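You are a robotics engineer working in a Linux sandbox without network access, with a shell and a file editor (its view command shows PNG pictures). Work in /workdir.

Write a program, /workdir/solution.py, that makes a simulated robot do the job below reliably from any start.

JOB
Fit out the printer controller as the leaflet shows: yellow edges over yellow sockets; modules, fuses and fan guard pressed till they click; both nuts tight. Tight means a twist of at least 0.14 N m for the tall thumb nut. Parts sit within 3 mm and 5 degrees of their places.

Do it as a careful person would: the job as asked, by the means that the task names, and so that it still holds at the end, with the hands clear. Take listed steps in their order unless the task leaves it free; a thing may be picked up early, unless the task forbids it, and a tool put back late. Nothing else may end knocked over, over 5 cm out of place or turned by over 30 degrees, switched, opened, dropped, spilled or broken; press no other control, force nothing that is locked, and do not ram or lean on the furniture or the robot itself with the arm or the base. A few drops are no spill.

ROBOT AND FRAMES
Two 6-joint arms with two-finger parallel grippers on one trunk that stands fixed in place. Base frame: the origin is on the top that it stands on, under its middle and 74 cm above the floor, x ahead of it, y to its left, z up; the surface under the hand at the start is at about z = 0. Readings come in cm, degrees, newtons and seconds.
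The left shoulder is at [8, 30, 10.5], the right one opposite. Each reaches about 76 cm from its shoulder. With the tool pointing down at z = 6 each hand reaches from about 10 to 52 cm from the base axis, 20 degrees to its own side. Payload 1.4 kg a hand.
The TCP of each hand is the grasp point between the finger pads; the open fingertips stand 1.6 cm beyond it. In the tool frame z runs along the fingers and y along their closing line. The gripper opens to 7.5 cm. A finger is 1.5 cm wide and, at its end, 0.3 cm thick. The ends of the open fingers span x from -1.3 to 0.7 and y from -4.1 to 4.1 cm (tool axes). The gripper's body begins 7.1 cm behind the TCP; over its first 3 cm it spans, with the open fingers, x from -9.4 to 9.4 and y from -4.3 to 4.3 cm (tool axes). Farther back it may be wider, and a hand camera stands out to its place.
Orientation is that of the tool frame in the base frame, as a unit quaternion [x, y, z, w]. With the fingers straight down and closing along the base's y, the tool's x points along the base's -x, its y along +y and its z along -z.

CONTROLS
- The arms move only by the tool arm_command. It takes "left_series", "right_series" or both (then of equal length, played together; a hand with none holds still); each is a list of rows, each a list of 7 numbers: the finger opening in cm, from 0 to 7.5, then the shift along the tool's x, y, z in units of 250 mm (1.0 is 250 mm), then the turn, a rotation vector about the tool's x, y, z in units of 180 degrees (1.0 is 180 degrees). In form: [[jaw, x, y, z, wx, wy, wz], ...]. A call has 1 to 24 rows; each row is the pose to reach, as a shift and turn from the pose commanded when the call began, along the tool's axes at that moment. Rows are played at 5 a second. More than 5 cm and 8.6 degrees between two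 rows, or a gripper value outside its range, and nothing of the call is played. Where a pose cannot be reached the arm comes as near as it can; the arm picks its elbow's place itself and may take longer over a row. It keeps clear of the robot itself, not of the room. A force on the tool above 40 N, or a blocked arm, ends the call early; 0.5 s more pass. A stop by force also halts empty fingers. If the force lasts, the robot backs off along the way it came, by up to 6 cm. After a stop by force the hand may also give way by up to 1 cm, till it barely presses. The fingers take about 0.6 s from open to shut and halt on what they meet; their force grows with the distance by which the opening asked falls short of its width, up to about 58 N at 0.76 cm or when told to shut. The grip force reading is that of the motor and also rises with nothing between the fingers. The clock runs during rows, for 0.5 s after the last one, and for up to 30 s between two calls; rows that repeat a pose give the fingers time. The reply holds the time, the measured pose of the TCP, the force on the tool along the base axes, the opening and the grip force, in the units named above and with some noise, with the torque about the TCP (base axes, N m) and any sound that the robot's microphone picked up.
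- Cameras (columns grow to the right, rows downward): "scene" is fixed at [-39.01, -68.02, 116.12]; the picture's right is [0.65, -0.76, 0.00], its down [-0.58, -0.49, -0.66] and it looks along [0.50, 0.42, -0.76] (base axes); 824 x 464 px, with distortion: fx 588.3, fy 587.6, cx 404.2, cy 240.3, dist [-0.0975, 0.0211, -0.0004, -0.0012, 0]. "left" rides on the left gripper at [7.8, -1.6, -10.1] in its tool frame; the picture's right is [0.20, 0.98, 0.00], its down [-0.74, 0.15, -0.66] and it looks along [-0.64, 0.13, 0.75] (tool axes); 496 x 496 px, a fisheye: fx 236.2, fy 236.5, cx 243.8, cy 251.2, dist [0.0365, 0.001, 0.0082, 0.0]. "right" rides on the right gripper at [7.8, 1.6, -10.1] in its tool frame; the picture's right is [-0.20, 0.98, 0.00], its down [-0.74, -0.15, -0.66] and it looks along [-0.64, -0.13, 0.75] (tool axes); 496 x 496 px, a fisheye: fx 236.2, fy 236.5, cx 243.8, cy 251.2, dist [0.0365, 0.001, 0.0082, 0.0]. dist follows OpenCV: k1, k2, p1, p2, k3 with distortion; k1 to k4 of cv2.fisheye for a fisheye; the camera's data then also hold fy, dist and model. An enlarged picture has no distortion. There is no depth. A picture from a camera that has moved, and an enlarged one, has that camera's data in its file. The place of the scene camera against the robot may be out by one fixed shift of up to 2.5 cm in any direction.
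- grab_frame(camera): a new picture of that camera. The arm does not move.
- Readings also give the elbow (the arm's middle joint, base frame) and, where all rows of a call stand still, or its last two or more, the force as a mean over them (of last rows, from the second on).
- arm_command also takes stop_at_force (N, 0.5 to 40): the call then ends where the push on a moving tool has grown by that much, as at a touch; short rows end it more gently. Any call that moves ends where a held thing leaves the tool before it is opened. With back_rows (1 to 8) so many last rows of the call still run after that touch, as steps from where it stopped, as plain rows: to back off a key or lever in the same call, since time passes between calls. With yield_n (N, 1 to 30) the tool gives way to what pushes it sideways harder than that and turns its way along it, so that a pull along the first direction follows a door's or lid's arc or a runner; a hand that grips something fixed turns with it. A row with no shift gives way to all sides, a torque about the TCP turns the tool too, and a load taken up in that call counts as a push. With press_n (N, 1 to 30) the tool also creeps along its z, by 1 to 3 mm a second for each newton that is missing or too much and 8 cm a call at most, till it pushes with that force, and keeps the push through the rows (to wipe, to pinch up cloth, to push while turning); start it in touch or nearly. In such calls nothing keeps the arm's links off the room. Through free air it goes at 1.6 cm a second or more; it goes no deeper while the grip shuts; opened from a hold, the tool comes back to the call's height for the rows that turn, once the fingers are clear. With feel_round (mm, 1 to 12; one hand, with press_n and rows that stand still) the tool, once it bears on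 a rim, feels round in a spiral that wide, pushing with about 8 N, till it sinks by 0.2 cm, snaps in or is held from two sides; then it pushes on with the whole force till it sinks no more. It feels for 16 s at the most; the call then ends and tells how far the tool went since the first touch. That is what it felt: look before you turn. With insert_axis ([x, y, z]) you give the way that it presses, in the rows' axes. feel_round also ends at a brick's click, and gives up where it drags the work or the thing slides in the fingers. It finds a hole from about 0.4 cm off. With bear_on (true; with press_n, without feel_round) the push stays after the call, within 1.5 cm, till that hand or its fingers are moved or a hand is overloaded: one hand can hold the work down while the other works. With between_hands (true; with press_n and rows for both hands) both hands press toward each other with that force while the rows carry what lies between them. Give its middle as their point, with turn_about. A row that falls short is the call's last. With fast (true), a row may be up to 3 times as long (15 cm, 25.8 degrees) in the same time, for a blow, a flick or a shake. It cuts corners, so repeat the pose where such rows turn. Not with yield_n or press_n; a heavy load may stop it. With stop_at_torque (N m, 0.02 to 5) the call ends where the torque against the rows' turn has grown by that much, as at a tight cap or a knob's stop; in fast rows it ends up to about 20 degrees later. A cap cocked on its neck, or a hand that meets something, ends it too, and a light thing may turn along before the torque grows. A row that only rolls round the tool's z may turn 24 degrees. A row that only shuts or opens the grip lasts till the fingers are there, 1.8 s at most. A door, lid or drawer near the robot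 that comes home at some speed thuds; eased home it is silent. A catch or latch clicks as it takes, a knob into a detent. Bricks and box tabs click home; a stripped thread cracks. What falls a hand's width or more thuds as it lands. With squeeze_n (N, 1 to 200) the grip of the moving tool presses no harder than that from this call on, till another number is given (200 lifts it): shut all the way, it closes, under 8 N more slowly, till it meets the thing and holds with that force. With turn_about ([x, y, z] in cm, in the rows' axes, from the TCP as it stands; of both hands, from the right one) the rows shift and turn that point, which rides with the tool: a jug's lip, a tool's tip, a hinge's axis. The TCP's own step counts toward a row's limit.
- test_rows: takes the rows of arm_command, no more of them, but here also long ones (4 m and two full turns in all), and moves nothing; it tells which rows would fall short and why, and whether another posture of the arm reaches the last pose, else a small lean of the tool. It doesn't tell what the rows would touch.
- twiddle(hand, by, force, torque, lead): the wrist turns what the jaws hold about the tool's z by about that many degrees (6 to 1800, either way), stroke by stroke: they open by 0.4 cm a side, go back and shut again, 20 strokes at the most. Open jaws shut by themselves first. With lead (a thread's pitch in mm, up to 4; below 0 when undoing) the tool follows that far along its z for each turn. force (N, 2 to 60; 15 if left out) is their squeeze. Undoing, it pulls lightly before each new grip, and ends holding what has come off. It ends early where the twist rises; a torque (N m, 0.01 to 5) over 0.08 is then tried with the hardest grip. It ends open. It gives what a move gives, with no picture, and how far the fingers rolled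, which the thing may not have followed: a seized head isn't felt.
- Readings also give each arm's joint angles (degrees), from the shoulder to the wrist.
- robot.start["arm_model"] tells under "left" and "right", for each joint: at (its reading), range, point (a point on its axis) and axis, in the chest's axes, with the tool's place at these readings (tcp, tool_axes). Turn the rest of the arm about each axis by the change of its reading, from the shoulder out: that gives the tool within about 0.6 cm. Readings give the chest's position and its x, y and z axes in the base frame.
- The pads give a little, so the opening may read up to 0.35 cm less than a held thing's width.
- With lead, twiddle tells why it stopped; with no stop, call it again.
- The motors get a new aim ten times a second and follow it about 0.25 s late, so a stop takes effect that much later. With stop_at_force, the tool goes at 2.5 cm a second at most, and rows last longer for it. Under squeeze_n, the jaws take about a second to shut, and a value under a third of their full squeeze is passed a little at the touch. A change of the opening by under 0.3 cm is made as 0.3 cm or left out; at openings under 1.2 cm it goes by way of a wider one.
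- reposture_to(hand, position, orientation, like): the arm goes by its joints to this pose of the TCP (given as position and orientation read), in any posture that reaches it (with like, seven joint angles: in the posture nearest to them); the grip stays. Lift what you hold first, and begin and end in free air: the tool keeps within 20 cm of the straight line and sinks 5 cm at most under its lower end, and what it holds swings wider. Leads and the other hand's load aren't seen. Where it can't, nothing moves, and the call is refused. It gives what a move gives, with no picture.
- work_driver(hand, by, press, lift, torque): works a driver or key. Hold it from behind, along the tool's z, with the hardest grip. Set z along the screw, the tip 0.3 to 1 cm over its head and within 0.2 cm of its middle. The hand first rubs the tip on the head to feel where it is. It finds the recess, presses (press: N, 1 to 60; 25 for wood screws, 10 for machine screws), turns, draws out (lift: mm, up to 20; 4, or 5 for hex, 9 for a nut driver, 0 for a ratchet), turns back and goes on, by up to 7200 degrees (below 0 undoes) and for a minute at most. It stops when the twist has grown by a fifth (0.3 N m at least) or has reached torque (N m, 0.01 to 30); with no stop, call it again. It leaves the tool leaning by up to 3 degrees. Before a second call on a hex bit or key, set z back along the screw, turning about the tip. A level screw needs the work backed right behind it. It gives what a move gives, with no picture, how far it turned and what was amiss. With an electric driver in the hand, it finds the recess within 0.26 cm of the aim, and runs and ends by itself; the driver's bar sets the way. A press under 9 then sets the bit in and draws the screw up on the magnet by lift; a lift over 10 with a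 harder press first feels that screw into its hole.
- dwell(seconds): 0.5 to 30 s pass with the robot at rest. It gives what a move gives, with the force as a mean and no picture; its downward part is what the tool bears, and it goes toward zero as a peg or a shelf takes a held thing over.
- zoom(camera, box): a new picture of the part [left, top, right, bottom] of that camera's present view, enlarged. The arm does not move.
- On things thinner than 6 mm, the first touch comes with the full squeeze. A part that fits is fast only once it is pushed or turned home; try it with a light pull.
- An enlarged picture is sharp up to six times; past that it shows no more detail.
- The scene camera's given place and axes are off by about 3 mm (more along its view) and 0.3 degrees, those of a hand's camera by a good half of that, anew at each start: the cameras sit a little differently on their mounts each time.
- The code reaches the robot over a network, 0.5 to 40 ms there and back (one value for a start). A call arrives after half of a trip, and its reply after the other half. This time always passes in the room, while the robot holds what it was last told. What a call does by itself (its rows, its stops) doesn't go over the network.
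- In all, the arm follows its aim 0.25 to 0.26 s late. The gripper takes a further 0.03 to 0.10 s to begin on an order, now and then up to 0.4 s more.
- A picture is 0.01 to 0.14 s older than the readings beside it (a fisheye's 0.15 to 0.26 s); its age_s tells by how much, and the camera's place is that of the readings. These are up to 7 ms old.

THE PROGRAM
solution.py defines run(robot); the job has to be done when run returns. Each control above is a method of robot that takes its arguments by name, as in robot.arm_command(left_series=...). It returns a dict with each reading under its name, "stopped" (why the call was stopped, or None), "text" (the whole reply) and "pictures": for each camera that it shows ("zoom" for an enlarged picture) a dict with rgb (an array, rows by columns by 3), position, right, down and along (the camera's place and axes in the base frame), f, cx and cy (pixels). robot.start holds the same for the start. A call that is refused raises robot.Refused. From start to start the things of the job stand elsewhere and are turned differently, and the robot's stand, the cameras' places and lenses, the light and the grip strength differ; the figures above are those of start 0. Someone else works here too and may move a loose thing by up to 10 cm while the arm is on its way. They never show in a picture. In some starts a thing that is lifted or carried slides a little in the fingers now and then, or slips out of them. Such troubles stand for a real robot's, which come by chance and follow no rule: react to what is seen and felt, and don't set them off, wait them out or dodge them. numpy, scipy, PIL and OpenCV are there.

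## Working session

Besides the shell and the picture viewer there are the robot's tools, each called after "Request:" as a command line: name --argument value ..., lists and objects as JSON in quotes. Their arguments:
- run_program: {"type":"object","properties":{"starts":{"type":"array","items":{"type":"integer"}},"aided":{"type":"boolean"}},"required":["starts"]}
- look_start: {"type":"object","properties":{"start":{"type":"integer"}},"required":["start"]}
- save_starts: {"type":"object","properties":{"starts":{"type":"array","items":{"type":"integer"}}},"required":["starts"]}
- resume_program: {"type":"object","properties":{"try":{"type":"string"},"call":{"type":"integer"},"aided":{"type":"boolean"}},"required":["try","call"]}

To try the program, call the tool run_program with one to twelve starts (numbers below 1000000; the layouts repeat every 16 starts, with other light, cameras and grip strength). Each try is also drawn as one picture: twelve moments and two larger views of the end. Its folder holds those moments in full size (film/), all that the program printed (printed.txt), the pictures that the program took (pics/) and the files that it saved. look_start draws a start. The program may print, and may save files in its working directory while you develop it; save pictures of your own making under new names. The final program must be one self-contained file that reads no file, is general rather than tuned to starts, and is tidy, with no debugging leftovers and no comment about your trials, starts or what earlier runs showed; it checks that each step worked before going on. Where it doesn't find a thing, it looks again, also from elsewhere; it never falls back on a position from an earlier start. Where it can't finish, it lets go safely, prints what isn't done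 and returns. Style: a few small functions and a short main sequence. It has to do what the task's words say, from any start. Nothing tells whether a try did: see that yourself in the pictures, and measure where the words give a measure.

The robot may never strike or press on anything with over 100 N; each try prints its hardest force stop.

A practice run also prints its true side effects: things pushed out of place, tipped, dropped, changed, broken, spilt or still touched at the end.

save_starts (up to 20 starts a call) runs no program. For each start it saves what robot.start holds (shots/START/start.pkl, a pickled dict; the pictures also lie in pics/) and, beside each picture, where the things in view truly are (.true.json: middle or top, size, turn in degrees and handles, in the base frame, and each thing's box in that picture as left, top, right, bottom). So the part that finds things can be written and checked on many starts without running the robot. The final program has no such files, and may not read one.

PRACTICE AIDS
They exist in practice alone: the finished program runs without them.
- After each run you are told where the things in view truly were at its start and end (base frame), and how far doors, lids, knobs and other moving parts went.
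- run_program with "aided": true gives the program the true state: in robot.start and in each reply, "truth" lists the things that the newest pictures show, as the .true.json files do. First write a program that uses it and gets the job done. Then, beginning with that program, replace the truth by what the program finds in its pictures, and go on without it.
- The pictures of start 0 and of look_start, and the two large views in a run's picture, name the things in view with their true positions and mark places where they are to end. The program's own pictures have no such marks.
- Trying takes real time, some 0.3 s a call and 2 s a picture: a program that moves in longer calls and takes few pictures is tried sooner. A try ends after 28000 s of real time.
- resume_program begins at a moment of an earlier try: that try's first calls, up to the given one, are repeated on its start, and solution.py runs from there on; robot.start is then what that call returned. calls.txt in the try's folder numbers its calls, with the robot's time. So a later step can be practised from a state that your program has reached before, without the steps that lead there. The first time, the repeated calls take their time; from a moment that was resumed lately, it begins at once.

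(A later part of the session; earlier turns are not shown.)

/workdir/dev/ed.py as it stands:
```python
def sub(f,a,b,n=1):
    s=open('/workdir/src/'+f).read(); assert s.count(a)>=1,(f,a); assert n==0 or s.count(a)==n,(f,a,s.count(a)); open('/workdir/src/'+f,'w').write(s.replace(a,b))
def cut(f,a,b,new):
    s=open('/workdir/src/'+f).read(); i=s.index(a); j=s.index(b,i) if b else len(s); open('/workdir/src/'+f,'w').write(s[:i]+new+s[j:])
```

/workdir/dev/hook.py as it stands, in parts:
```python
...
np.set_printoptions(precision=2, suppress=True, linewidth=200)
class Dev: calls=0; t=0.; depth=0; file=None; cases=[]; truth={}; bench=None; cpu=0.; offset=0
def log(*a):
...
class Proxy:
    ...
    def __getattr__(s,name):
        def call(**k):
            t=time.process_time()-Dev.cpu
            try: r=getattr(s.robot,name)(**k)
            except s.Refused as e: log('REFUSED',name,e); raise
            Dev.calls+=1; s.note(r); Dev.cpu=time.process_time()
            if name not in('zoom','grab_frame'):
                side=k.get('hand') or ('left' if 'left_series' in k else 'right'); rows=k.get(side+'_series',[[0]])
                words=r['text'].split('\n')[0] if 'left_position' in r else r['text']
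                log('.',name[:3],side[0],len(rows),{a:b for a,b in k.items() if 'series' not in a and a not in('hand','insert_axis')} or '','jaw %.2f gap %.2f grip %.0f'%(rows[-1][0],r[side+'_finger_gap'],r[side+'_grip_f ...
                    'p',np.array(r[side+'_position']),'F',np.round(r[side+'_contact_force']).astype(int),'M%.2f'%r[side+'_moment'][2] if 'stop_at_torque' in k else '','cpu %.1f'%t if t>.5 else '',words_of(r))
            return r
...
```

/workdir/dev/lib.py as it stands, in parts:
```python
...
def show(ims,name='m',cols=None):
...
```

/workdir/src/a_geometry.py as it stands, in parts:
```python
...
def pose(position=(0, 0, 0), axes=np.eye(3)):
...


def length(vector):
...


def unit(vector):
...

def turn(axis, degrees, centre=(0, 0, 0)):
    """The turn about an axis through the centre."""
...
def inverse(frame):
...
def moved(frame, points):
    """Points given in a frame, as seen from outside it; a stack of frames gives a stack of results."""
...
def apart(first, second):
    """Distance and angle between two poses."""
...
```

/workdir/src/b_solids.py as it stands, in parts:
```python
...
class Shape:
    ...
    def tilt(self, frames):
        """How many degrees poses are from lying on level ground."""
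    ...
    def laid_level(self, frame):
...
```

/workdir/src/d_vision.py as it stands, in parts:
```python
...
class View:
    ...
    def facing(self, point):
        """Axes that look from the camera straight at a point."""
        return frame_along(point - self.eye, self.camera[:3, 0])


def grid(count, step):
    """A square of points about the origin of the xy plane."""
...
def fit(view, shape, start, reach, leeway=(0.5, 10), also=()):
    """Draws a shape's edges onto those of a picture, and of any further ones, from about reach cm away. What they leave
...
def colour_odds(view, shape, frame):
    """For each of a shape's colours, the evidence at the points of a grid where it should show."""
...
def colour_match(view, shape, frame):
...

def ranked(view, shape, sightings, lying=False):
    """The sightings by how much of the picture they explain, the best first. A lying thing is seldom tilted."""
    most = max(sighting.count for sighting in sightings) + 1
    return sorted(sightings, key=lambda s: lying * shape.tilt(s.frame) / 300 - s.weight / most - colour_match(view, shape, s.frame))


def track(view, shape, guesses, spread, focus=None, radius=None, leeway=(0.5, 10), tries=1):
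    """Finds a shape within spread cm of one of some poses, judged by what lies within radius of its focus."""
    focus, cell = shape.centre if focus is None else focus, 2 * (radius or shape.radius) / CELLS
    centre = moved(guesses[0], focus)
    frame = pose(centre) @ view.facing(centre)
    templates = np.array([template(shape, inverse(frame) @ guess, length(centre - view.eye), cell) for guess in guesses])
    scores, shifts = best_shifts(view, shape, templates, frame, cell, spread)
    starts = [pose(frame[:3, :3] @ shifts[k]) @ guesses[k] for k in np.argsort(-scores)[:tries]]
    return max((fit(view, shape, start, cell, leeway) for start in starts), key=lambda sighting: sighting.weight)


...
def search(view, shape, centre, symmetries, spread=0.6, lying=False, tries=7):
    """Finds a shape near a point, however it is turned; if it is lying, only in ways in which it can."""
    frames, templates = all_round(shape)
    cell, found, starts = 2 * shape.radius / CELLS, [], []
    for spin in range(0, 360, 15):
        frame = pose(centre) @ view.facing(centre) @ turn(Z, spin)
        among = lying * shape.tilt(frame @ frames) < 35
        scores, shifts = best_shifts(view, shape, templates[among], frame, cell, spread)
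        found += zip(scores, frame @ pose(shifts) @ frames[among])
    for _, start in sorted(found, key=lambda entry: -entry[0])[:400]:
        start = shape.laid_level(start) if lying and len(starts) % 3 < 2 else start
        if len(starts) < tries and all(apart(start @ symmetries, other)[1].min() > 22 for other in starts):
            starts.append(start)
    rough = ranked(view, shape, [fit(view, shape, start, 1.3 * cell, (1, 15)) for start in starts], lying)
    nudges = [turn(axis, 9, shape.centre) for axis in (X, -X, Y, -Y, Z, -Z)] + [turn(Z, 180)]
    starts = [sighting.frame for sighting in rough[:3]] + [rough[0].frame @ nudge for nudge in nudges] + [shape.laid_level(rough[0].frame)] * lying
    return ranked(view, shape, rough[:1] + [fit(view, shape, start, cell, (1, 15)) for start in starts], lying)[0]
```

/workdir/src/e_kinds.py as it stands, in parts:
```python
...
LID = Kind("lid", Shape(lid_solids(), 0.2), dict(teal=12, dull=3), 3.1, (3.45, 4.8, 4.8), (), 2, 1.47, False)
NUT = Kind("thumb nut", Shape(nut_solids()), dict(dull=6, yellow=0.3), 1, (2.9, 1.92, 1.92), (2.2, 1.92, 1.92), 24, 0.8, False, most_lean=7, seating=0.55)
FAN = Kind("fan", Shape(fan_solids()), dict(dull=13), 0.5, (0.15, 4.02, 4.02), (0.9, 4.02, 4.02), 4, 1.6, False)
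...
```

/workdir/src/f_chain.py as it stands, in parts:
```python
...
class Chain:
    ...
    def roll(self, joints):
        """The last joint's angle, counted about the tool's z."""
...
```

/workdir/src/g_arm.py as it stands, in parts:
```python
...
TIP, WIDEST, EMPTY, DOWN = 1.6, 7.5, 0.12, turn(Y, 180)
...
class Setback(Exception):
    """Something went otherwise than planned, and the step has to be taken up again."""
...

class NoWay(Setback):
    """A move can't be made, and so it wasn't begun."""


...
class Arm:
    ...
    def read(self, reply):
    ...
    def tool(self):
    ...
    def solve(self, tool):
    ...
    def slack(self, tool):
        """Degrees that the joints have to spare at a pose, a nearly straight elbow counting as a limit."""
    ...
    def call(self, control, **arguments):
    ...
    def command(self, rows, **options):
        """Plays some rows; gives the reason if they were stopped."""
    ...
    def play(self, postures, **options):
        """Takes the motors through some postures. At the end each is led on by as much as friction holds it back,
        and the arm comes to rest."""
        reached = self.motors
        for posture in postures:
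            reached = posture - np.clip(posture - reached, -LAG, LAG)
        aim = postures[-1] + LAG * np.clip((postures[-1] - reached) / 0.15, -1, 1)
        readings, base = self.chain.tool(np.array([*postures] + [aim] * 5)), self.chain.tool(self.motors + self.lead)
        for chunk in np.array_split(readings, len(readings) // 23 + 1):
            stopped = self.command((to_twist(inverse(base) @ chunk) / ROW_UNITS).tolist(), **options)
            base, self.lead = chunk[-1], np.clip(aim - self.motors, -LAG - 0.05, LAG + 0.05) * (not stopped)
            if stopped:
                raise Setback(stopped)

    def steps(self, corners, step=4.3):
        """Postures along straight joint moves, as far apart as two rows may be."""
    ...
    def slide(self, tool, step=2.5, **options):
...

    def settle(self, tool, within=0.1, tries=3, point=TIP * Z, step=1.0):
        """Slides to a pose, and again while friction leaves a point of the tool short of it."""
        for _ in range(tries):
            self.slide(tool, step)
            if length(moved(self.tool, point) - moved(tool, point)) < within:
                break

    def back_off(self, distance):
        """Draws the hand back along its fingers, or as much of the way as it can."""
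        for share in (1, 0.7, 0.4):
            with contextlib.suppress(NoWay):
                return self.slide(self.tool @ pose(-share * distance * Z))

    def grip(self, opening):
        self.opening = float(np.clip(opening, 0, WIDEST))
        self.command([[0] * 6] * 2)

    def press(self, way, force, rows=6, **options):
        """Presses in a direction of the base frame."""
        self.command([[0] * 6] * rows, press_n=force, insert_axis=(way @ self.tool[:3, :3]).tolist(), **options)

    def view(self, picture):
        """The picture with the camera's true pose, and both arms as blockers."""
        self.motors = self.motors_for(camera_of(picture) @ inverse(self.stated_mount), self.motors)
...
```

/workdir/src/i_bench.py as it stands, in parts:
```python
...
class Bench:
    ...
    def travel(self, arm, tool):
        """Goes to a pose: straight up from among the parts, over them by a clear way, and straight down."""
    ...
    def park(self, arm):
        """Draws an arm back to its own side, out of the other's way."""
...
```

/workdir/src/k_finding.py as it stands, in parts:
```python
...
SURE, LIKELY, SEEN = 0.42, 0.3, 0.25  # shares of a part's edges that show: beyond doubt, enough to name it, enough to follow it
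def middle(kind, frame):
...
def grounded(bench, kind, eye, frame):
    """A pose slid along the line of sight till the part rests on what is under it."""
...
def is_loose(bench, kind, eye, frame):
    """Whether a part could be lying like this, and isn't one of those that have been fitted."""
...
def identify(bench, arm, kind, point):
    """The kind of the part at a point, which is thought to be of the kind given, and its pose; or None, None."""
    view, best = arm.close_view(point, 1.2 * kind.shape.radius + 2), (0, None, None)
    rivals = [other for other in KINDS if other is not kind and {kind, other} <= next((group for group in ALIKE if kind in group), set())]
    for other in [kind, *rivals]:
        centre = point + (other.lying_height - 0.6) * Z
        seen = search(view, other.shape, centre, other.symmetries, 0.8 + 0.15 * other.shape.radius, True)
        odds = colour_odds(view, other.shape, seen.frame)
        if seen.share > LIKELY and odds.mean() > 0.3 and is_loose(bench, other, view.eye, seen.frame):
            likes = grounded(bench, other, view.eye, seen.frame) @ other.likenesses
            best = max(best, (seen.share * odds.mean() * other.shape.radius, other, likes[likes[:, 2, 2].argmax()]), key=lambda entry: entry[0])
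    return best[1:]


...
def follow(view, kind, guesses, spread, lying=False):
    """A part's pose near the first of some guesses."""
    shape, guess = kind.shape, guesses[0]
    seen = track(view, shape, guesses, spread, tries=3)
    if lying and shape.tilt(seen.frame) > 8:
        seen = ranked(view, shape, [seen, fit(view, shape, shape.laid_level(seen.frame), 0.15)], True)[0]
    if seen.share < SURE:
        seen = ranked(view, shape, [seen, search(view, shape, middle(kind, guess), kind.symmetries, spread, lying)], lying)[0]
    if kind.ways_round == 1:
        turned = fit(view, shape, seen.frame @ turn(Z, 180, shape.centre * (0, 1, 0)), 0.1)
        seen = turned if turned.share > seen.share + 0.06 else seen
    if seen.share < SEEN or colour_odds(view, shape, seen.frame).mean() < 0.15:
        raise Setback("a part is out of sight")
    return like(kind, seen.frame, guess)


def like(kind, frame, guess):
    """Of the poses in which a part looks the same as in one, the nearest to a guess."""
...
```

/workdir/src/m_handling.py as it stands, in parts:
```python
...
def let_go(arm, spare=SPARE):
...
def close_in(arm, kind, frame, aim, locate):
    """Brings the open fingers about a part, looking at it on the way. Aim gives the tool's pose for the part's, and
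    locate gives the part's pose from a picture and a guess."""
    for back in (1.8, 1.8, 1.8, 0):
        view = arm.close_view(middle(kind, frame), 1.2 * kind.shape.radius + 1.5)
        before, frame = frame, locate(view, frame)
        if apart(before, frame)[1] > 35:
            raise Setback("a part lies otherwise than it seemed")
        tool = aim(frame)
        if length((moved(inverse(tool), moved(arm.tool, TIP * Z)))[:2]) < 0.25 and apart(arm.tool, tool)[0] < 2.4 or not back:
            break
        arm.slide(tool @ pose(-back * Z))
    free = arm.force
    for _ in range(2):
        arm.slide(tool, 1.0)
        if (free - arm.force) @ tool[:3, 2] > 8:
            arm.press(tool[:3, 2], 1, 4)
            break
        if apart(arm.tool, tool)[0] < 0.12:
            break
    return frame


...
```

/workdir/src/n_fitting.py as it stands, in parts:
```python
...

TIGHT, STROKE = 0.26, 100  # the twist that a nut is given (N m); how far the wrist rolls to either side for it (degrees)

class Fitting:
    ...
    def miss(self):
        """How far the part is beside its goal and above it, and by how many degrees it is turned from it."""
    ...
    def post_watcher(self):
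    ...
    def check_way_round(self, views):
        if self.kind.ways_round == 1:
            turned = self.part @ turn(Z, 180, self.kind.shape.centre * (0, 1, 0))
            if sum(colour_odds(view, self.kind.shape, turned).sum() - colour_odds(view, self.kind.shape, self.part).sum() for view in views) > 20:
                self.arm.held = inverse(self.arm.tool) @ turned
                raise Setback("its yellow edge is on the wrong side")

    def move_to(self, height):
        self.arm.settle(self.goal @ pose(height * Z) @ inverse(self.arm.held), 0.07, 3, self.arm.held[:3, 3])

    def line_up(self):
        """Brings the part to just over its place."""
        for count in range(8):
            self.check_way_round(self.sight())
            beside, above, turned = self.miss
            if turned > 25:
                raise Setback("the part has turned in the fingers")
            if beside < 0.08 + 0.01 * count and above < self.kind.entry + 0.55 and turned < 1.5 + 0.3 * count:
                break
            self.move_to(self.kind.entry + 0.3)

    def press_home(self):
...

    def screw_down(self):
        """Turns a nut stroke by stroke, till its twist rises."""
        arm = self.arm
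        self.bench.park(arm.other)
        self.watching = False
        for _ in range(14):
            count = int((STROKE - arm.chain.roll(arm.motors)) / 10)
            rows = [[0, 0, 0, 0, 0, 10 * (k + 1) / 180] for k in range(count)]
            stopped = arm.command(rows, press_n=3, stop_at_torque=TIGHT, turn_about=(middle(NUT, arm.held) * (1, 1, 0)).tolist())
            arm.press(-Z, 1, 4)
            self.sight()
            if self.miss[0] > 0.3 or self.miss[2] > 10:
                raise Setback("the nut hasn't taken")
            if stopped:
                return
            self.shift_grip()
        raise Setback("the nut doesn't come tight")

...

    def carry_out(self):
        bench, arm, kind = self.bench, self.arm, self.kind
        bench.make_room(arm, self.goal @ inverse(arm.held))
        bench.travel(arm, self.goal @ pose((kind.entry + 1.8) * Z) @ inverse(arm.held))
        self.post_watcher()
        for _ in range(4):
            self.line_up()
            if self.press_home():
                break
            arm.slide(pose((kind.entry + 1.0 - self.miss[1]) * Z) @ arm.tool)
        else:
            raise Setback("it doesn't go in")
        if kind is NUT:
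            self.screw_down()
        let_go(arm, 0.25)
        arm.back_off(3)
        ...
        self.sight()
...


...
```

```bash
cd /workdir/dev; export OMP_NUM_THREADS=1 OPENBLAS_NUM_THREADS=1; python - <<'EOF'
from ed import *
# vision
cut('d_vision.py','def ranked(','def track(','''def merit(view, shape, sighting):
    """A sighting's share of edges, less where one of the shape's colours fails to show."""
    return sighting.share + 0.1 * min([0.5] + [odds.mean() for odds in colour_odds(view, shape, sighting.frame) if len(odds) > 12])


def ranked(view, shape, sightings, oddness):
    """The sightings by how much of the picture they explain, the best first. Oddness gives the degrees by which a pose
    is otherwise than expected."""
    most = max(sighting.count for sighting in sightings) + 1
    return sorted(sightings, key=lambda s: oddness(s.frame) / 300 - s.weight / most - colour_match(view, shape, s.frame))


''')
cut('d_vision.py','    rough = ranked(',None,'''    oddness = shape.tilt if lying else lambda frame: 0
    rough = ranked(view, shape, [fit(view, shape, start, 1.3 * cell, (1, 15)) for start in starts], oddness)
    nudges = [turn(axis, 9, shape.centre) for axis in (X, -X, Y, -Y, Z, -Z)] + [turn(Z, 180)]
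    starts = [sighting.frame for sighting in rough[:3]] + [rough[0].frame @ nudge for nudge in nudges]
    level = [track(view, shape, [shape.laid_level(rough[0].frame)], 1.0)] if lying else []
    return ranked(view, shape, rough[:1] + level + [fit(view, shape, start, cell, (1, 15)) for start in starts], oddness)[0]
''')
cut('k_finding.py','        odds = colour_odds(view, other.shape','    return best[1:]','''        worth, odds = merit(view, other.shape, seen), np.concatenate(colour_odds(view, other.shape, seen.frame))
        if worth > (LIKELY if other.shape.radius < 2.5 else SURE) and odds.mean() > 0.2 and is_loose(bench, other, view.eye, seen.frame):
            likes = grounded(bench, other, view.eye, seen.frame) @ other.likenesses
            best = max(best, (worth * odds.mean() * other.shape.radius, other, likes[likes[:, 2, 2].argmax()]), key=lambda entry: entry[0])
''')
cut('k_finding.py','    seen = track(view, shape, guesses, spread, tries=3)','    if kind.ways_round == 1:','''
    def oddness(frame):
        return lying * shape.tilt(frame) + min(apart(like(kind, frame, guess), guess)[1], 50)

    seen = track(view, shape, guesses, spread, tries=3)
    if lying and shape.tilt(seen.frame) > 8:
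        seen = ranked(view, shape, [seen, track(view, shape, [shape.laid_level(seen.frame)], 0.8)], oddness)[0]
    if seen.share < SURE:
        seen = ranked(view, shape, [seen, search(view, shape, middle(kind, guess), kind.symmetries, spread, lying)], oddness)[0]
''')
sub('k_finding.py','colour_odds(view, shape, seen.frame).mean() < 0.15','colour_match(view, shape, seen.frame) < 0.005')
sub('n_fitting.py','''sum(colour_odds(view, self.kind.shape, turned).sum() - colour_odds(view, self.kind.shape, self.part).sum() for view in views) > 20''',
 '''sum(colour_match(view, self.kind.shape, turned) - colour_match(view, self.kind.shape, self.part) for view in views) > 0.007''')
# arm
cut('g_arm.py','    def settle(','    def back_off(','''    def settle(self, tool, within=0.1, tries=3, point=TIP * Z):
        """Slides to a pose, and again while friction leaves a point of the tool short of it. Where the hand comes down
        on something, it stays there and eases off."""
        free = self.force
        for _ in range(tries):
            self.slide(tool, 1.0)
            if (free - self.force) @ tool[:3, 2] > 9:
                return self.press(tool[:3, 2], 1, 4)
            if length(moved(self.tool, point) - moved(tool, point)) < within:
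                return

''')
cut('g_arm.py','    def grip(','    def press(','''    def grip(self, opening):
        """Opens or shuts the fingers, and waits till they have come to rest."""
        self.opening = float(np.clip(opening, 0, WIDEST))
        for _ in range(4):
            before = self.gap
            self.command([[0] * 6] * 2)
            if min(abs(self.gap - before), abs(self.gap - self.opening)) < 0.08:
                return

''')
cut('m_handling.py','    free = arm.force\n','    return frame\n\n\ndef take_hold','''    arm.settle(tool, 0.12, 2)
''')
# fitting
sub('n_fitting.py','''TIGHT, STROKE = 0.26, 100  # the twist that a nut is given (N m); how far the wrist rolls to either side for it (degrees)''','''TIGHT, THREAD = 0.22, 1.0  # the twist that a nut is given (N m), and the pitch of its thread (mm)''')
cut('n_fitting.py','    def move_to(','    def line_up(','''    def over(self, height):
        """The tool's pose that has the part over its goal. On its way down a nut keeps off the lid's wall."""
        outward = unit((self.goal - self.bench.board)[:3, 3] * (1, 1, 0)) * (self.kind is NUT and self.miss[1] > self.kind.entry + 0.8)
        return pose(0.5 * outward) @ self.goal @ pose(height * Z) @ inverse(self.arm.held)

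''')
sub('n_fitting.py','self.move_to(self.kind.entry + 0.3)','self.arm.settle(self.over(self.kind.entry + 0.3), 0.07, 3, self.arm.held[:3, 3])')
sub('n_fitting.py','bench.travel(arm, self.goal @ pose((kind.entry + 1.8) * Z) @ inverse(arm.held))','bench.travel(arm, self.over(kind.entry + 1.8))')
cut('n_fitting.py','    def screw_down(','    def carry_out(','''    def screw_down(self):
        """Starts a nut on its thread with one stroke, and turns it on till its twist rises."""
        arm = self.arm
        self.bench.park(arm.other)
        rows = [[0, 0, 0, 0, 0, 10 * k / 180] for k in range(1, int((100 - arm.chain.roll(arm.motors)) / 10))]
        arm.command(rows, press_n=3, stop_at_torque=TIGHT, turn_about=(middle(NUT, arm.held) * (1, 1, 0)).tolist())
        arm.press(-Z, 1, 4)
        arm.load = None
        for _ in range(2):
            reply = arm.call("twiddle", hand=arm.side, by=1800, force=20, torque=TIGHT, lead=THREAD)
            print(reply["text"])
            if "twist" in reply["text"]:
                break
        arm.lead = np.zeros(6)
        self.post_watcher()

''')
sub('e_kinds.py','most_lean=7, seating=0.55','most_lean=7, seating=0.68')
EOF
./res 020_start0 10
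```

```text
2128 lines
call 721
```

Request:
resume_program --try "020_start0" --call 721

```text
start 0: the program ran to its end; ended at 2668 s after 599 calls; force stops 2, the hardest at 48 N; side effects: none; picture: runs/021_start0/film.png
truly, at the start (base frame, cm): controller lid middle [48.5, -33.7, 3.1], turned 110.0 degrees; cooling fan middle [10.4, -6.1, 0.5], turned -170.0 degrees; axis driver middle [7.0, 6.8, 0.7], turned 106.0 degrees; axis driver middle [41.2, 8.3, 0.7], turned -105.0 degrees; axis driver middle [33.0, 45.3, 0.7], turned -69.0 degrees; feed driver middle [20.9, 34.7, 1.0], turned -177.0 degrees; heater relay middle [16.8, 3.7, 0.8], turned -5.0 degrees; heater relay middle [12.5, 10.3, 0.8], turned -154.0 degrees; radio module middle [33.5, 26.2, 1.4], turned 63.0 degrees; red fuse middle [31.4, 13.0, 0.4], turned -129.0 degrees; green fuse middle [43.6, 15.7, 0.2], turned -80.0 degrees; fan guard middle [23.1, -40.4, 0.4], turned -151.0 degrees; tall thumb nut middle [18.5, -1.9, 1.0], turned 164.0 degrees; tall thumb nut middle [31.3, -23.3, 1.0], turned 96.0 degrees; fuse holder middle [41.0, 27.0, 0.6], turned -90.0 degrees; parts pad middle [27.7, 26.6, 0.3], turned -96.0 degrees
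truly, at the end (base frame, cm): controller lid middle [29.0, 0.0, 4.7], turned 90.0 degrees; cooling fan middle [10.4, -6.1, 0.5], turned -169.0 degrees; axis driver middle [31.6, 1.8, 2.7], turned -89.0 degrees; fan guard middle [23.1, -40.4, 0.4], turned -151.0 degrees; tall thumb nut middle [40.4, -17.9, 1.9], turned -97.0 degrees; tall thumb nut middle [29.0, 9.2, 4.5], turned 12.0 degrees; parts pad middle [27.7, 26.6, 0.3], turned -96.0 degrees; fuse holder middle [41.0, 27.0, 0.6], turned -90.0 degrees; filament carton middle [58.0, 60.0, 10.3], turned -87.0 degrees
t: 1474.1
left_position: [27.47, 12.23, 8.33]
left_orientation: [-0.395, 0.918, -0.009, -0.022]
left_contact_force: [-2.7, 2.1, -0.2]
left_moment: [-0.01, 0.0, 0.03]
left_finger_gap: 7.43
left_grip_force: 0.0
left_joint angles: [29.2, 4.4, 0.0, 110.1, 66.2, 87.3, 75.7]
left_elbow: [9.5, 28.01, 36.79]
right_position: [26.3, -40.5, 23.47]
right_orientation: [0.179, 0.906, -0.088, 0.373]
right_contact_force: [-1.3, 0.4, 0.2]
right_moment: [-0.02, -0.02, 0.0]
right_finger_gap: 2.91
right_grip_force: 0.0
right_joint angles: [-28.4, -35.7, 0.0, 112.0, 58.7, 87.3, -4.9]
right_elbow: [-5.79, -23.59, 31.92]
chest position: [-0.01, -0.03, 10.5]
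chest axes: [[1.0, 0.0, 0.0], [0.0, 1.0, 0.0], [0.0, 0.0, 1.0]]
stopped: the force on the tool changed by as much as was asked; the commanded pose is now the measured one
fingers rolled: 570.0
strokes: 4
t: 1480.6
left_position: [27.48, 12.26, 8.31]
left_orientation: [-0.396, 0.918, -0.009, -0.022]
left_contact_force: [-0.7, 0.2, 0.6]
left_mean force: [-0.02, -0.1, 0.02]
left_moment: [-0.01, -0.02, 0.0]
left_finger_gap: 0.0
left_grip_force: 2.1
left_joint angles: [29.2, 4.4, 0.0, 110.1, 66.3, 87.4, 75.8]
left_elbow: [9.5, 28.01, 36.79]
right_position: [26.3, -40.49, 23.46]
right_orientation: [0.179, 0.906, -0.088, 0.373]
right_contact_force: [0.6, -0.8, -0.7]
right_mean force: [-0.18, -0.05, 0.07]
right_moment: [0.01, 0.03, -0.02]
right_finger_gap: 2.91
right_grip_force: 0.0
right_joint angles: [-28.4, -35.7, 0.0, 112.0, 58.7, 87.3, -4.9]
right_elbow: [-5.79, -23.59, 31.92]
chest position: [-0.01, -0.03, 10.5]
chest axes: [[1.0, 0.0, 0.0], [0.0, 1.0, 0.0], [0.0, 0.0, 1.0]]
fingers rolled: 0.0
strokes: 0
stopped: the jaws are shut, and hold nothing
stopped a part isn't to be found
021_start0 t 2668 real 2026 calls 1320
```

```bash
cd /workdir; dev/sm 021; dev/lg 021_start0 721 800 2 170
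```

```text
021_start0 | S10@721 790:hasn't stayed in place; 831:stopped in row 5 (right ha; 900:stopped in row 1 (right ha; 908:stopped in row 5 (right ha; 910:lay_d 912:slipped out; 941:chart 972:out sight; 974:out sight; 997:chart 1044:out sight; 1046:out sight; 1067:chart 1125:chart 1156:out sight; 1158:out sight; 1186:chart 1244:chart 1299:chart
721 STEP 10
721 inspect right nut [31.37 -23.48 .49]
722 l 13 j2.87 g2.87 f0 p [27.6 39.58 22.14] F [0 -1 0]
723 r 11 j5.53 g5.53 f0 p [31.92 -21.66 11.57] F [2 1 1]
725 = identify (nut, [31.73 -25.47 .89 z(-.11 .99 -.01)])
726 r 14 j3.32 g3.32 f0 p [31.24 -23.33 5.44] F [0 0 1]
726 take_hold right nut [31.73 -25.47 .89 z(-.11 .99 -.01)] 1.92
728 r 6 j3.32 g3.32 f0 p [31.19 -22.97 4.19] F [0 -1 1]
730 r 7 j3.32 g3.32 f0 p [31.17 -22.96 2.28] F [0 0 1]
731 r 6 j3.32 g3.32 f0 p [31.22 -23.03 2.38] F [1 0 0]
732 r 2 j.00 g1.80 f58 p [31.3 -23. 2.43] F [-1 0 0]
733 r 2 j.00 g1.80 f58 p [31.31 -23. 2.43] F [0 0 1]
734 r 7 j.00 g1.80 f58 p [31.13 -22.86 5.32] F [0 -1 -1]
735 hand_over right (0, 9.20, 2.30)
736 r 14 j.00 g1.80 f58 p [35.84 -11.99 15.35] F [2 1 1]
738 l 12 j3.32 g3.37 f0 p [43.81 15.1 16.07] F [0 0 0]
739 l 12 j3.32 g3.37 f0 p [31.57 -7.19 14.53] F [0 0 1]
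739 take_hold left nut [38.03 -13.34 12.94 z(-.68 .71 .20)] 1.92
741 l 7 j3.32 g3.37 f0 p [33.67 -8.71 14.26] F [-1 1 1]
743 l 7 j3.32 g3.37 f0 p [35.06 -9.89 13.78] F [0 2 1]
744 l 6 j3.32 g3.37 f0 p [34.99 -9.95 13.87] F [1 -2 -1]
745 l 2 j.00 g1.75 f58 p [35.02 -9.95 14.05] F [0 -2 0]
746 l 2 j.00 g1.75 f58 p [35.02 -9.95 14.05] F [0 -1 0]
747 r 2 j2.90 g2.91 f0 p [35.82 -11.95 15.33] F [2 -1 -1]
748 r 7 j2.90 g2.91 f0 p [34.52 -14.78 19.31] F [-2 0 -1]
750 r 15 j2.90 g2.91 f0 p [26.57 -40.51 23.92] F [1 1 0]
751 l 15 j.00 g1.75 f58 p [37.27 2.55 13.73] F [-1 1 -2]
752 l 15 j.00 g1.75 f58 p [28.92 9.22 9.69] F [1 -1 1]
752 post_watcher
753 r 20 j2.90 g2.91 f0 p [31.74 -4.79 13.98] F [-3 0 0]
755 miss [-.3 -.19 2.73] [-.2 .9 -0.] v2 held [-.23 -.00 4.43 z(-.00 -.00 -1.00)]
756 l 7 j.00 g1.75 f58 p [28.96 9.44 7.91] F [-1 0 2]
757 l 6 j.00 g1.75 f58 p [28.86 9.43 7.88] F [2 -1 1]
758 l 6 j.00 g1.75 f58 p [28.92 9.57 7.95] F [-2 0 -1]
760 miss [-.54 -.38 .93] [-.3 -.1 1.7] v2 held [-.25 -.01 4.46 z(-.00 .00 -1.00)]
761 l 6 j.00 g1.75 f58 p [28.83 8.99 7.91] F [0 0 0]
762 l 6 j.00 g1.75 f58 p [28.98 9.05 8.05] F [-1 0 -1]
763 l 6 j.00 g1.75 f58 p [28.98 8.85 8.07] F [2 -1 0]
765 miss [-.31 -.05 .8] [.2 1.9 .6] v2 held [-.53 .08 4.70 z(.02 -.01 -1.00)]
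766 l 6 j.00 g1.75 f58 p [29.11 8.88 8.37] F [-1 1 0]
767 l 6 j.00 g1.75 f58 p [28.92 8.74 8.33] F [0 0 0]
768 l 6 j.00 g1.75 f58 p [29. 8.81 8.43] F [2 -1 0]
770 miss [.13 -.04 1.29] [.1 -2.4 -0.] v2 held [-.25 -.01 4.48 z(-.01 .00 -1.00)]
771 l 6 j.00 g1.75 f58 p [28.88 8.67 8.23] F [-2 1 0]
772 l 6 j.00 g1.75 f58 p [28.92 8.67 8.18] F [0 0 0]
774 miss [.01 .08 1.19] [.2 -.3 1.6] v2 held [-.23 -.02 4.45 z(-.01 .00 -1.00)]
774 press_home
775 l 6 press_n 4 j.00 g1.75 f58 p [28.78 8.75 7.46] F [3 1 10]
777 miss [0. -.03 .56] [.6 -1.1 2.5] v2 held [-.18 -.09 4.42 z(-.02 .02 -1.00)]
778 l 8 press_n 1 j.00 g1.75 f58 p [28.79 8.74 7.5] F [1 2 5]
780 miss [-.03 -.01 .52] [.6 -1. 2.1] v2 held [-.21 -.09 4.47 z(-.02 .02 -1.00)]
780 = press_home True
780 screw_down
781 r 20 j2.90 g2.91 f0 p [26.37 -40.54 23.53] F [0 -1 -1]
782 l 15 press_n 3, stop_at_torque .22, turn_about [-.2406107268565372, -.04359446058348455, .0] j.00 g1.77 f58 p [28.64 9.62 7.17] F [-3 0 3] M0.02
783 l 4 press_n 1 j.00 g1.77 f58 p [28.66 9.63 7.16] F [-3 0 2]
784 . twi l 1 by 1800, force 20, torque .22, lead 1.0 j.00 g7.43 f0 p [27.47 12.23 8.33] F [-3 2 0] stopped the force on the tool changed by as much as was asked
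785 . twi l 1 by 1800, force 20, torque .22, lead 1.0 j.00 g.00 f2 p [27.48 12.26 8.31] F [-1 0 1] fingers rolled .0 | strokes 0 | stopped the jaws are shut, and hold not
785 post_watcher
786 r 22 j2.90 g2.91 f0 p [30.89 -.3 15.21] F [-1 -1 -1]
787 l 2 j.80 g.80 f0 p [27.48 12.26 8.31] F [-1 0 0]
788 l 7 j.80 g.80 f0 p [27.49 12.28 11.41] F [-1 1 -1]
790 miss [-.08 .06 .39] [.6 -.3 -.2] v2 held [.97 -3.73 8.34 z(.01 .03 -1.00)]
790 SETBACK it hasnt stayed in its place
790 note_losses
790 inspect left nut [29.12 9.02 4.25]
791 r 22 j2.90 g2.91 f0 p [26.78 -40.36 23.67] F [1 -1 0]
792 l 7 j.80 g.80 f0 p [29.48 9.86 14.18] F [0 1 0]
794 = identify (None, None)
794 inspect right nut [18.61 -1.63 .66]
795 l 13 j.80 g.80 f0 p [27.44 39.57 22.37] F [1 -1 1]
796 r 17 j2.90 g2.91 f0 p [17.95 .05 12.03] F [0 -3 -2]
798 = identify (nut, [20.56 -2.32 1.07 z(-.96 .27 -.00)])
799 r 17 j2.90 g2.91 f0 p [26.31 -40.39 23.76] F [1 0 2]
800 l 18 j3.32 g3.30 f0 p [17.41 -1.58 5.28] F [0 0 2]
800 take_hold left nut [20.56 -2.32 1.07 z(-.96 .27 -.00)] 1.92
```

```bash
cd /workdir; dev/lg 021_start0 788 790 3 170; grep -n "^78[2-6]\b\|^ *78[2-6]" runs/021_start0/calls.txt | cut -c1-260; cd dev; cat cs.py | head -30; python cs.py 400 3 021_start0:790:1.8:-1 :790:1.8:0 :789:1.8:0
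```

```text
788 l 7 j.80 g.80 f0 p [27.49 12.28 11.41] F [-1 1 -1]
789 ~ track shape <[29.07 -.12 -.10 z(-.00 -.01 1.00)] .86>
790 ~ track shape <[29.22 .17 -.05 z(-.00 -.01 1.00)] .68>
790 ~ fit2 nut <[29.10 9.10 2.66 z(-.01 .00 1.00)] .64>
790 ~ track nut <[28.83 8.89 2.83 z(.04 .05 1.00)] .53>
790 ~ track nut <[29.10 9.03 2.69 z(-.01 .00 1.00)] .82>
790 ~ fit2 nut <[29.10 9.10 2.66 z(-.01 .00 1.00)] .63>
790 miss [-.08 .06 .39] [.6 -.3 -.2] v2 held [.97 -3.73 8.34 z(.01 .03 -1.00)]
790 SETBACK it hasnt stayed in its place
790 note_losses
790 inspect left nut [29.12 9.02 4.25]
782:782 1398.3 s arm_command
783:783 1399.6 s arm_command
784:784 1474.1 s twiddle
785:785 1480.6 s twiddle
786:786 1486.3 s arm_command
from lib import *
# usage: cs.py size cols run:call[:crop[:index]] ...   draws the best (or index-th) part case of a call, with the board case if any
size,cols=int(sys.argv[1]),int(sys.argv[2]); ims=[]; cache={}
for a in sys.argv[3:]:
    if ':' not in a or a[0]==':' : a=run+':'+a.lstrip(':')
    run,call,*rest=a.split(':'); crop=float(rest[0]) if rest and rest[0] else None
    if run not in cache: cache[run]=cases(run)
    cs=[c for c in cache[run] if c['call']==int(call)]
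    parts=[c for c in cs if isinstance(c['shape'],str) and c['shape']!='board'] or cs
    c=parts[int(rest[1])] if len(rest)>1 else max(parts,key=lambda c:c['share'])
    v=case_view(c['also'][0] if c.get('also') else c)
    ims.append(label(draw(v,[(case_shape(c),c['frame'])],size,crop),'%s %s %s %.2f n%d'%(run[-2:],call,c['fn'],c['share'],c['count'])))
show(ims,cols=cols)
```

View /workdir/pics/m.png

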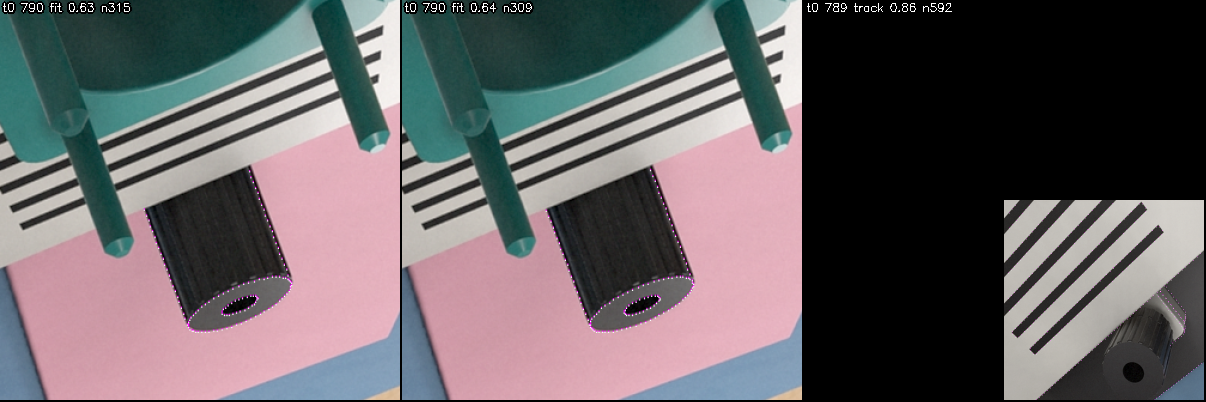

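```bash
cd /workdir; dev/lg 021_start0 800 915 2 150 | grep -v "j2.90\|j3.32" | sed -n '4,200p' | awk 'NR<45 || NR>88' | cut -c1-140
```

```text
808 l 7 j.00 g1.80 f58 p [18.43 -2.44 5.08] F [1 -1 0]
810 l 12 j.00 g1.80 f58 p [24.15 2.4 13.2] F [-3 1 0]
811 hand_over left (0, 9.20, 2.30)
812 l 17 j.00 g1.80 f58 p [37.32 22.77 13.64] F [1 0 2]
814 take_hold right nut [38.47 23.53 12.11 z(-.52 -.84 .17)] 1.92
820 r 2 j.00 g1.77 f57 p [34.27 20.42 15.95] F [-1 -1 1]
821 r 2 j.00 g1.77 f58 p [34.27 20.42 15.95] F [0 -1 0]
826 r 18 j.00 g1.77 f58 p [33.26 15.54 15.1] F [-2 -3 -2]
827 r 18 j.00 g1.77 f58 p [27.29 10.42 10.85] F [-13 -19 20]
827 post_watcher
830 miss [-.85 1.22 3.87] [4.7 2.2 -4.2] v2 held [.05 .06 4.32 z(.05 -.01 -1.00)]
831 r 8 j.00 g1.77 f57 p [27.45 10.17 11.] F [-3 -3 13] stopped in row 5 (right hand) the force on the tool passed its limit at 44 N (the re
831 SETBACK stopped in row 5 (right hand) the force on the tool passed its limit at 44 N (the readings are from after the stop)
831 note_losses
832 r 2 j.00 g1.77 f58 p [27.47 10.13 11.02] F [-4 -3 12]
835 r 9 j.00 g1.77 f58 p [26.85 10.2 9.55] F [-6 -7 13]
835 post_watcher
838 miss [-.6 1.83 2.46] [5.2 1.8 .5] v1 held [-.20 .02 4.35 z(.10 -.01 -.99)]
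839 r 8 j.00 g1.77 f58 p [26.88 10.18 9.16] F [-10 -4 28]
840 r 4 press_n 1 j.00 g1.77 f58 p [26.8 10.29 9.81] F [-5 -10 1]
842 miss [-.6 1.77 2.47] [3.1 1.6 -1.1] v1 held [-.19 -.01 4.35 z(.10 .00 -.99)]
843 r 8 j.00 g1.77 f58 p [26.92 10.31 9.61] F [-6 -6 18]
844 r 4 press_n 1 j.00 g1.77 f58 p [26.77 10.42 9.85] F [-4 -13 -1]
846 miss [-.58 1.79 2.48] [3.7 1.6 -2.1] v1 held [-.19 .01 4.34 z(.10 -.00 -.99)]
847 r 8 j.00 g1.77 f58 p [26.79 10.5 9.66] F [-7 -12 16]
848 r 4 press_n 1 j.00 g1.77 f58 p [26.72 10.55 9.97] F [-6 -14 0]
850 miss [-.51 1.79 2.49] [2.8 2.9 -.8] v1 held [-.17 -.01 4.31 z(.10 .00 -.99)]
851 r 8 j.00 g1.77 f58 p [27. 10.59 9.64] F [-10 -20 12]
852 r 4 press_n 1 j.00 g1.77 f58 p [26.6 10.33 9.82] F [-1 0 0] stopped in row 4 (right hand) the arm was blocked
854 miss [-.37 1.58 2.31] [6.4 -.2 -.1] v2 held [-.15 -.29 4.50 z(.13 -.02 -.99)]
855 r 7 j.00 g1.77 f57 p [26.51 10.2 9.66] F [-4 0 16]
856 r 4 press_n 1 j.00 g1.77 f58 p [26.52 10.26 9.81] F [-4 -5 2]
858 miss [-1.25 1.13 2.63] [-0. 5.5 -1.2] v1 held [.02 .01 4.21 z(.07 .00 -1.00)]
859 r 8 j.00 g1.77 f58 p [26.66 10.33 9.58] F [-6 -8 16]
860 r 4 press_n 1 j.00 g1.77 f58 p [26.49 10.46 9.81] F [-4 -11 0]
862 miss [-.61 1.78 2.69] [1.3 3.4 -3.9] v2 held [.10 .01 4.15 z(.06 .01 -1.00)]
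863 r 8 j.00 g1.77 f58 p [26.89 10.45 9.52] F [-8 -12 17]
864 r 4 press_n 1 j.00 g1.77 f58 p [26.71 10.58 9.83] F [-5 -14 -1]
866 miss [-.71 1.75 2.84] [3.7 1.6 -2.4] v2 held [.22 .01 4.01 z(.06 .01 -1.00)]
867 r 8 j.00 g1.77 f58 p [26.67 10.66 9.58] F [-9 -17 18]
868 r 4 press_n 1 j.00 g1.77 f58 p [26.68 10.71 9.91] F [-5 -20 -4]
868 press_home
869 r 6 press_n 4 j.00 g1.77 f58 p [28.02 17.02 11.21] F [-1 -2 -2]
871 miss [4.02 -4.84 3.15] [-7. -10.7 1.3] v2 held [.01 -.80 4.39 z(.14 .01 -.99)]
```

```bash
cd /workdir/dev; cat ../src/f_chain.py | sed -n 1,47p; grep -n "^def turn" -A8 ../src/a_geometry.py | head -40
```

```text
# ---------------------------------------------------------------- the chain of an arm's joints

JOINTS = [0, 1, 3, 4, 5, 6]


class Chain:
    """Kinematics of one arm: an upright axis, three parallel ones and a wrist of two that cross."""

    def __init__(self, model, chest):
        self.rest, self.limits = np.array(model["at"])[JOINTS], np.array(model["range"])[JOINTS]
        self.points, self.axes = np.array(model["point"])[JOINTS] + chest, unit(np.array(model["axis"])[JOINTS])
        self.rest_tool = frame_along(model["tool_axes"][2], model["tool_axes"][0], np.add(model["tcp"], chest))
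        self.wrist = self.points[5] + self.axes[5] * ((self.points[4] - self.points[5]) @ self.axes[5])

    def motions(self, joints):
        """How each link has moved from the rest posture."""
        changes = np.moveaxis(joints - self.rest, -1, 0)
        return list(itertools.accumulate(map(turn, self.axes, changes, self.points), np.matmul))

    def tool(self, joints):
        return self.motions(joints)[-1] @ self.rest_tool

    def solve(self, tool):
        """The joint angles for a pose of the tool, whatever their limits; NaN where it is too far away."""
        (base, shoulder, elbow, pitch), (upright, level) = self.points[:4], self.axes[:2]
        motion, pointing = tool @ inverse(self.rest_tool), self.axes[5]
        first = swing(upright, self.wrist - base, moved(motion, self.wrist) - base)
        motion = turn(upright, -first, base) @ motion
        aim = motion[..., :3, :3] @ pointing
        lean = swing(level, pointing, aim)
        fifth = swing(self.axes[4], pointing, (turn(level, -lean) @ motion)[..., :3, :3] @ pointing)
        reach = moved(motion, self.wrist) - moved(turn(level, lean), self.wrist - pitch) - shoulder
        upper, lower = elbow - shoulder, pitch - elbow
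        cosine = (length(reach) ** 2 - upper @ upper - lower @ lower) / (2 * length(upper) * length(lower))
        third = np.degrees(np.arccos(np.where(abs(cosine) < 1, cosine, np.nan))) - swing(level, upper, lower)
        second = swing(level, upper + moved(turn(level, third), lower), reach)
        rolled = (turn(self.axes[4], -fifth) @ turn(level, -lean) @ motion)[..., :3, :3] @ level
        changes = np.stack([first, second, third, lean - second - third, fifth, swing(pointing, level, rolled)], -1)
        return (self.rest + changes + 180) % 360 - 180

    def roll(self, joints):
        """The last joint's angle, counted about the tool's z."""
        return joints[..., 5] * np.sign(self.axes[5] @ self.rest_tool[:3, 2])

    def slack(self, joints):
        """Degrees left to the nearest joint limit."""
        return np.nan_to_num(np.minimum(joints - self.limits[:, 0], self.limits[:, 1] - joints).min(-1), nan=-180)
32:def turn(axis, degrees, centre=(0, 0, 0)):
33-    """The turn about an axis through the centre."""
34-    x, y, z = unit(axis)
35-    cross, angle = np.array([[0, -z, y], [z, 0, -x], [-y, x, 0]]), np.radians(degrees)[..., None, None]
36-    axes = np.eye(3) + np.sin(angle) * cross + (1 - np.cos(angle)) * (cross @ cross)
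37-    return pose(centre - axes @ np.asarray(centre, float), axes)
38-
39-
40-def inverse(frame):
--
81:def turn_onto(first, second, centre):
82-    """The least turn about a centre that takes one direction to another."""
83-    return turn(np.cross(first, second), angle_between(first, second), centre)
84-
85-
86-def frame_along(z_axis, x_hint, position=(0, 0, 0)):
87-    y_axis = unit(np.cross(z_axis, x_hint))
88-    z_axis = np.broadcast_to(unit(z_axis), y_axis.shape)
89-    return pose(position, np.stack([np.cross(y_axis, z_axis), y_axis, z_axis], -1))
```

```bash
cd /workdir/dev; export OMP_NUM_THREADS=1 OPENBLAS_NUM_THREADS=1; python - <<'EOF'
from ed import *
sub('g_arm.py','''class NoWay(Setback):''','''class Stopped(Setback):
    """A move was ended early by what the hand met."""


class NoWay(Setback):''')
sub('g_arm.py','raise Setback(stopped)','raise Stopped(stopped)')
sub('n_fitting.py','''TIGHT, THREAD = 0.22, 1.0  # the twist that a nut is given (N m), and the pitch of its thread (mm)''','''TIGHT, STROKE = 0.22, 8.2 * np.arange(18)  # the twist that a nut is given (N m); the degrees of one stroke at it''')
cut('n_fitting.py','    def screw_down(','    def carry_out(','''    def stroke(self, postures):
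        """Turns the nut that is held, with a light push. Gives whether its twist has ended that."""
        try:
            self.arm.play(postures, press_n=3, stop_at_torque=TIGHT)
        except Stopped as stop:
            if "torque" in str(stop):
                return True
            raise
        self.arm.press(-Z, 1, 4)
        return False

    def screw_down(self):
        """Turns a nut stroke by stroke, till its twist has ended two strokes running."""
        arm, stops = self.arm, 0
        self.bench.park(arm.other)
        arcs = turn(-Z, np.arange(-200, 50, 5)[:, None] + STROKE, self.goal[:3, 3]) @ self.over(0.25)
        arc = arm.solve(arcs[(np.minimum(arm.slack(arcs).min(1), 20) - abs(np.arange(-200, 50, 5)) / 100).argmax()])
        first = turn(-Z, STROKE, self.goal[:3, 3]) @ arm.tool
        self.stroke(arm.solve(first[np.minimum.accumulate(arm.slack(first)) > 3]))
        for _ in range(30):
            let_go(arm, 0.45)
            arm.play(arm.steps([arm.motors, *arc[arm.chain.roll(arc) < arm.chain.roll(arm.motors)][::-1], arc[0]]))
            arm.grip(0)
            if abs(arm.gap - NUT.top[1]) > 0.4:
                raise Setback("the nut has come off")
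            stops = stops + 1 if self.stroke(arc[1:]) else 0
            if stops == 2:
                self.part = self.goal
                return self.post_watcher()
        raise Setback("the nut doesn't come tight")

''')
sub('n_fitting.py','''            if beside < 0.08 + 0.01 * count and above < self.kind.entry + 0.55 and turned < 1.5 + 0.3 * count:
                break
            self.arm.settle(self.over(self.kind.entry + 0.3), 0.07, 3, self.arm.held[:3, 3])
''','''            if beside < 0.08 + 0.015 * count and above < self.kind.entry + 0.55 and turned < 1.5 + 0.3 * count:
                return
            self.arm.settle(self.over(self.kind.entry + 0.3), 0.07, 3, self.arm.held[:3, 3])
        raise Setback("it can't be brought over its place")
''')
sub('n_fitting.py','for count in range(8):\n            self.check_way','for count in range(10):\n            self.check_way')
s=open('hook.py').read()
s=s.replace("            t=time.process_time()-Dev.cpu\n","            t=time.process_time()-Dev.cpu\n            if Dev.calls>Dev.limit: raise RuntimeError('call budget')\n").replace("offset=0","offset=0; limit=10**9")
open('hook.py','w').write(s)
s=open('res').read().replace("Dev.calls=$c\n","Dev.calls=$c; Dev.limit=$c+${4:-400}\n"); open('res','w').write(s)
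EOF
./res 020_start0 10 '[10,11,12,13]' 480
```

```text
2149 lines
call 721
```

Request:
resume_program --try "020_start0" --call 721

```text
start 0: the program ran to its end; ended at 1508 s after 114 calls; force stops 11, the hardest at 61 N; side effects: cb nut0 is still touched; picture: runs/022_start0/film.png
truly, at the start (base frame, cm): controller lid middle [48.5, -33.7, 3.1], turned 110.0 degrees; cooling fan middle [10.4, -6.1, 0.5], turned -170.0 degrees; axis driver middle [7.0, 6.8, 0.7], turned 106.0 degrees; axis driver middle [41.2, 8.3, 0.7], turned -105.0 degrees; axis driver middle [33.0, 45.3, 0.7], turned -69.0 degrees; feed driver middle [20.9, 34.7, 1.0], turned -177.0 degrees; heater relay middle [16.8, 3.7, 0.8], turned -5.0 degrees; heater relay middle [12.5, 10.3, 0.8], turned -154.0 degrees; radio module middle [33.5, 26.2, 1.4], turned 63.0 degrees; red fuse middle [31.4, 13.0, 0.4], turned -129.0 degrees; green fuse middle [43.6, 15.7, 0.2], turned -80.0 degrees; fan guard middle [23.1, -40.4, 0.4], turned -151.0 degrees; tall thumb nut middle [18.5, -1.9, 1.0], turned 164.0 degrees; tall thumb nut middle [31.3, -23.3, 1.0], turned 96.0 degrees; fuse holder middle [41.0, 27.0, 0.6], turned -90.0 degrees; parts pad middle [27.7, 26.6, 0.3], turned -96.0 degrees
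truly, at the end (base frame, cm): controller lid middle [29.1, 0.0, 4.7], turned 90.0 degrees; cooling fan middle [10.4, -6.1, 0.5], turned -169.0 degrees; axis driver middle [31.6, 1.8, 2.7], turned -89.0 degrees; fan guard middle [23.1, -40.4, 0.4], turned -151.0 degrees; tall thumb nut middle [29.0, 9.2, 4.7], turned 113.0 degrees; tall thumb nut middle [40.7, -10.1, 1.0], turned 65.0 degrees; parts pad middle [27.7, 26.6, 0.3], turned -96.0 degrees; fuse holder middle [41.0, 27.0, 0.6], turned -90.0 degrees; leaflet middle [58.0, 6.8, 13.3], turned -96.0 degrees
stopped stopped in row 3 (left hand): the force on the tool passed its limit at 49 N (the readings are from after the stop); the commanded pose is now the measured one
022_start0 t 1508 real 331 calls 834
```

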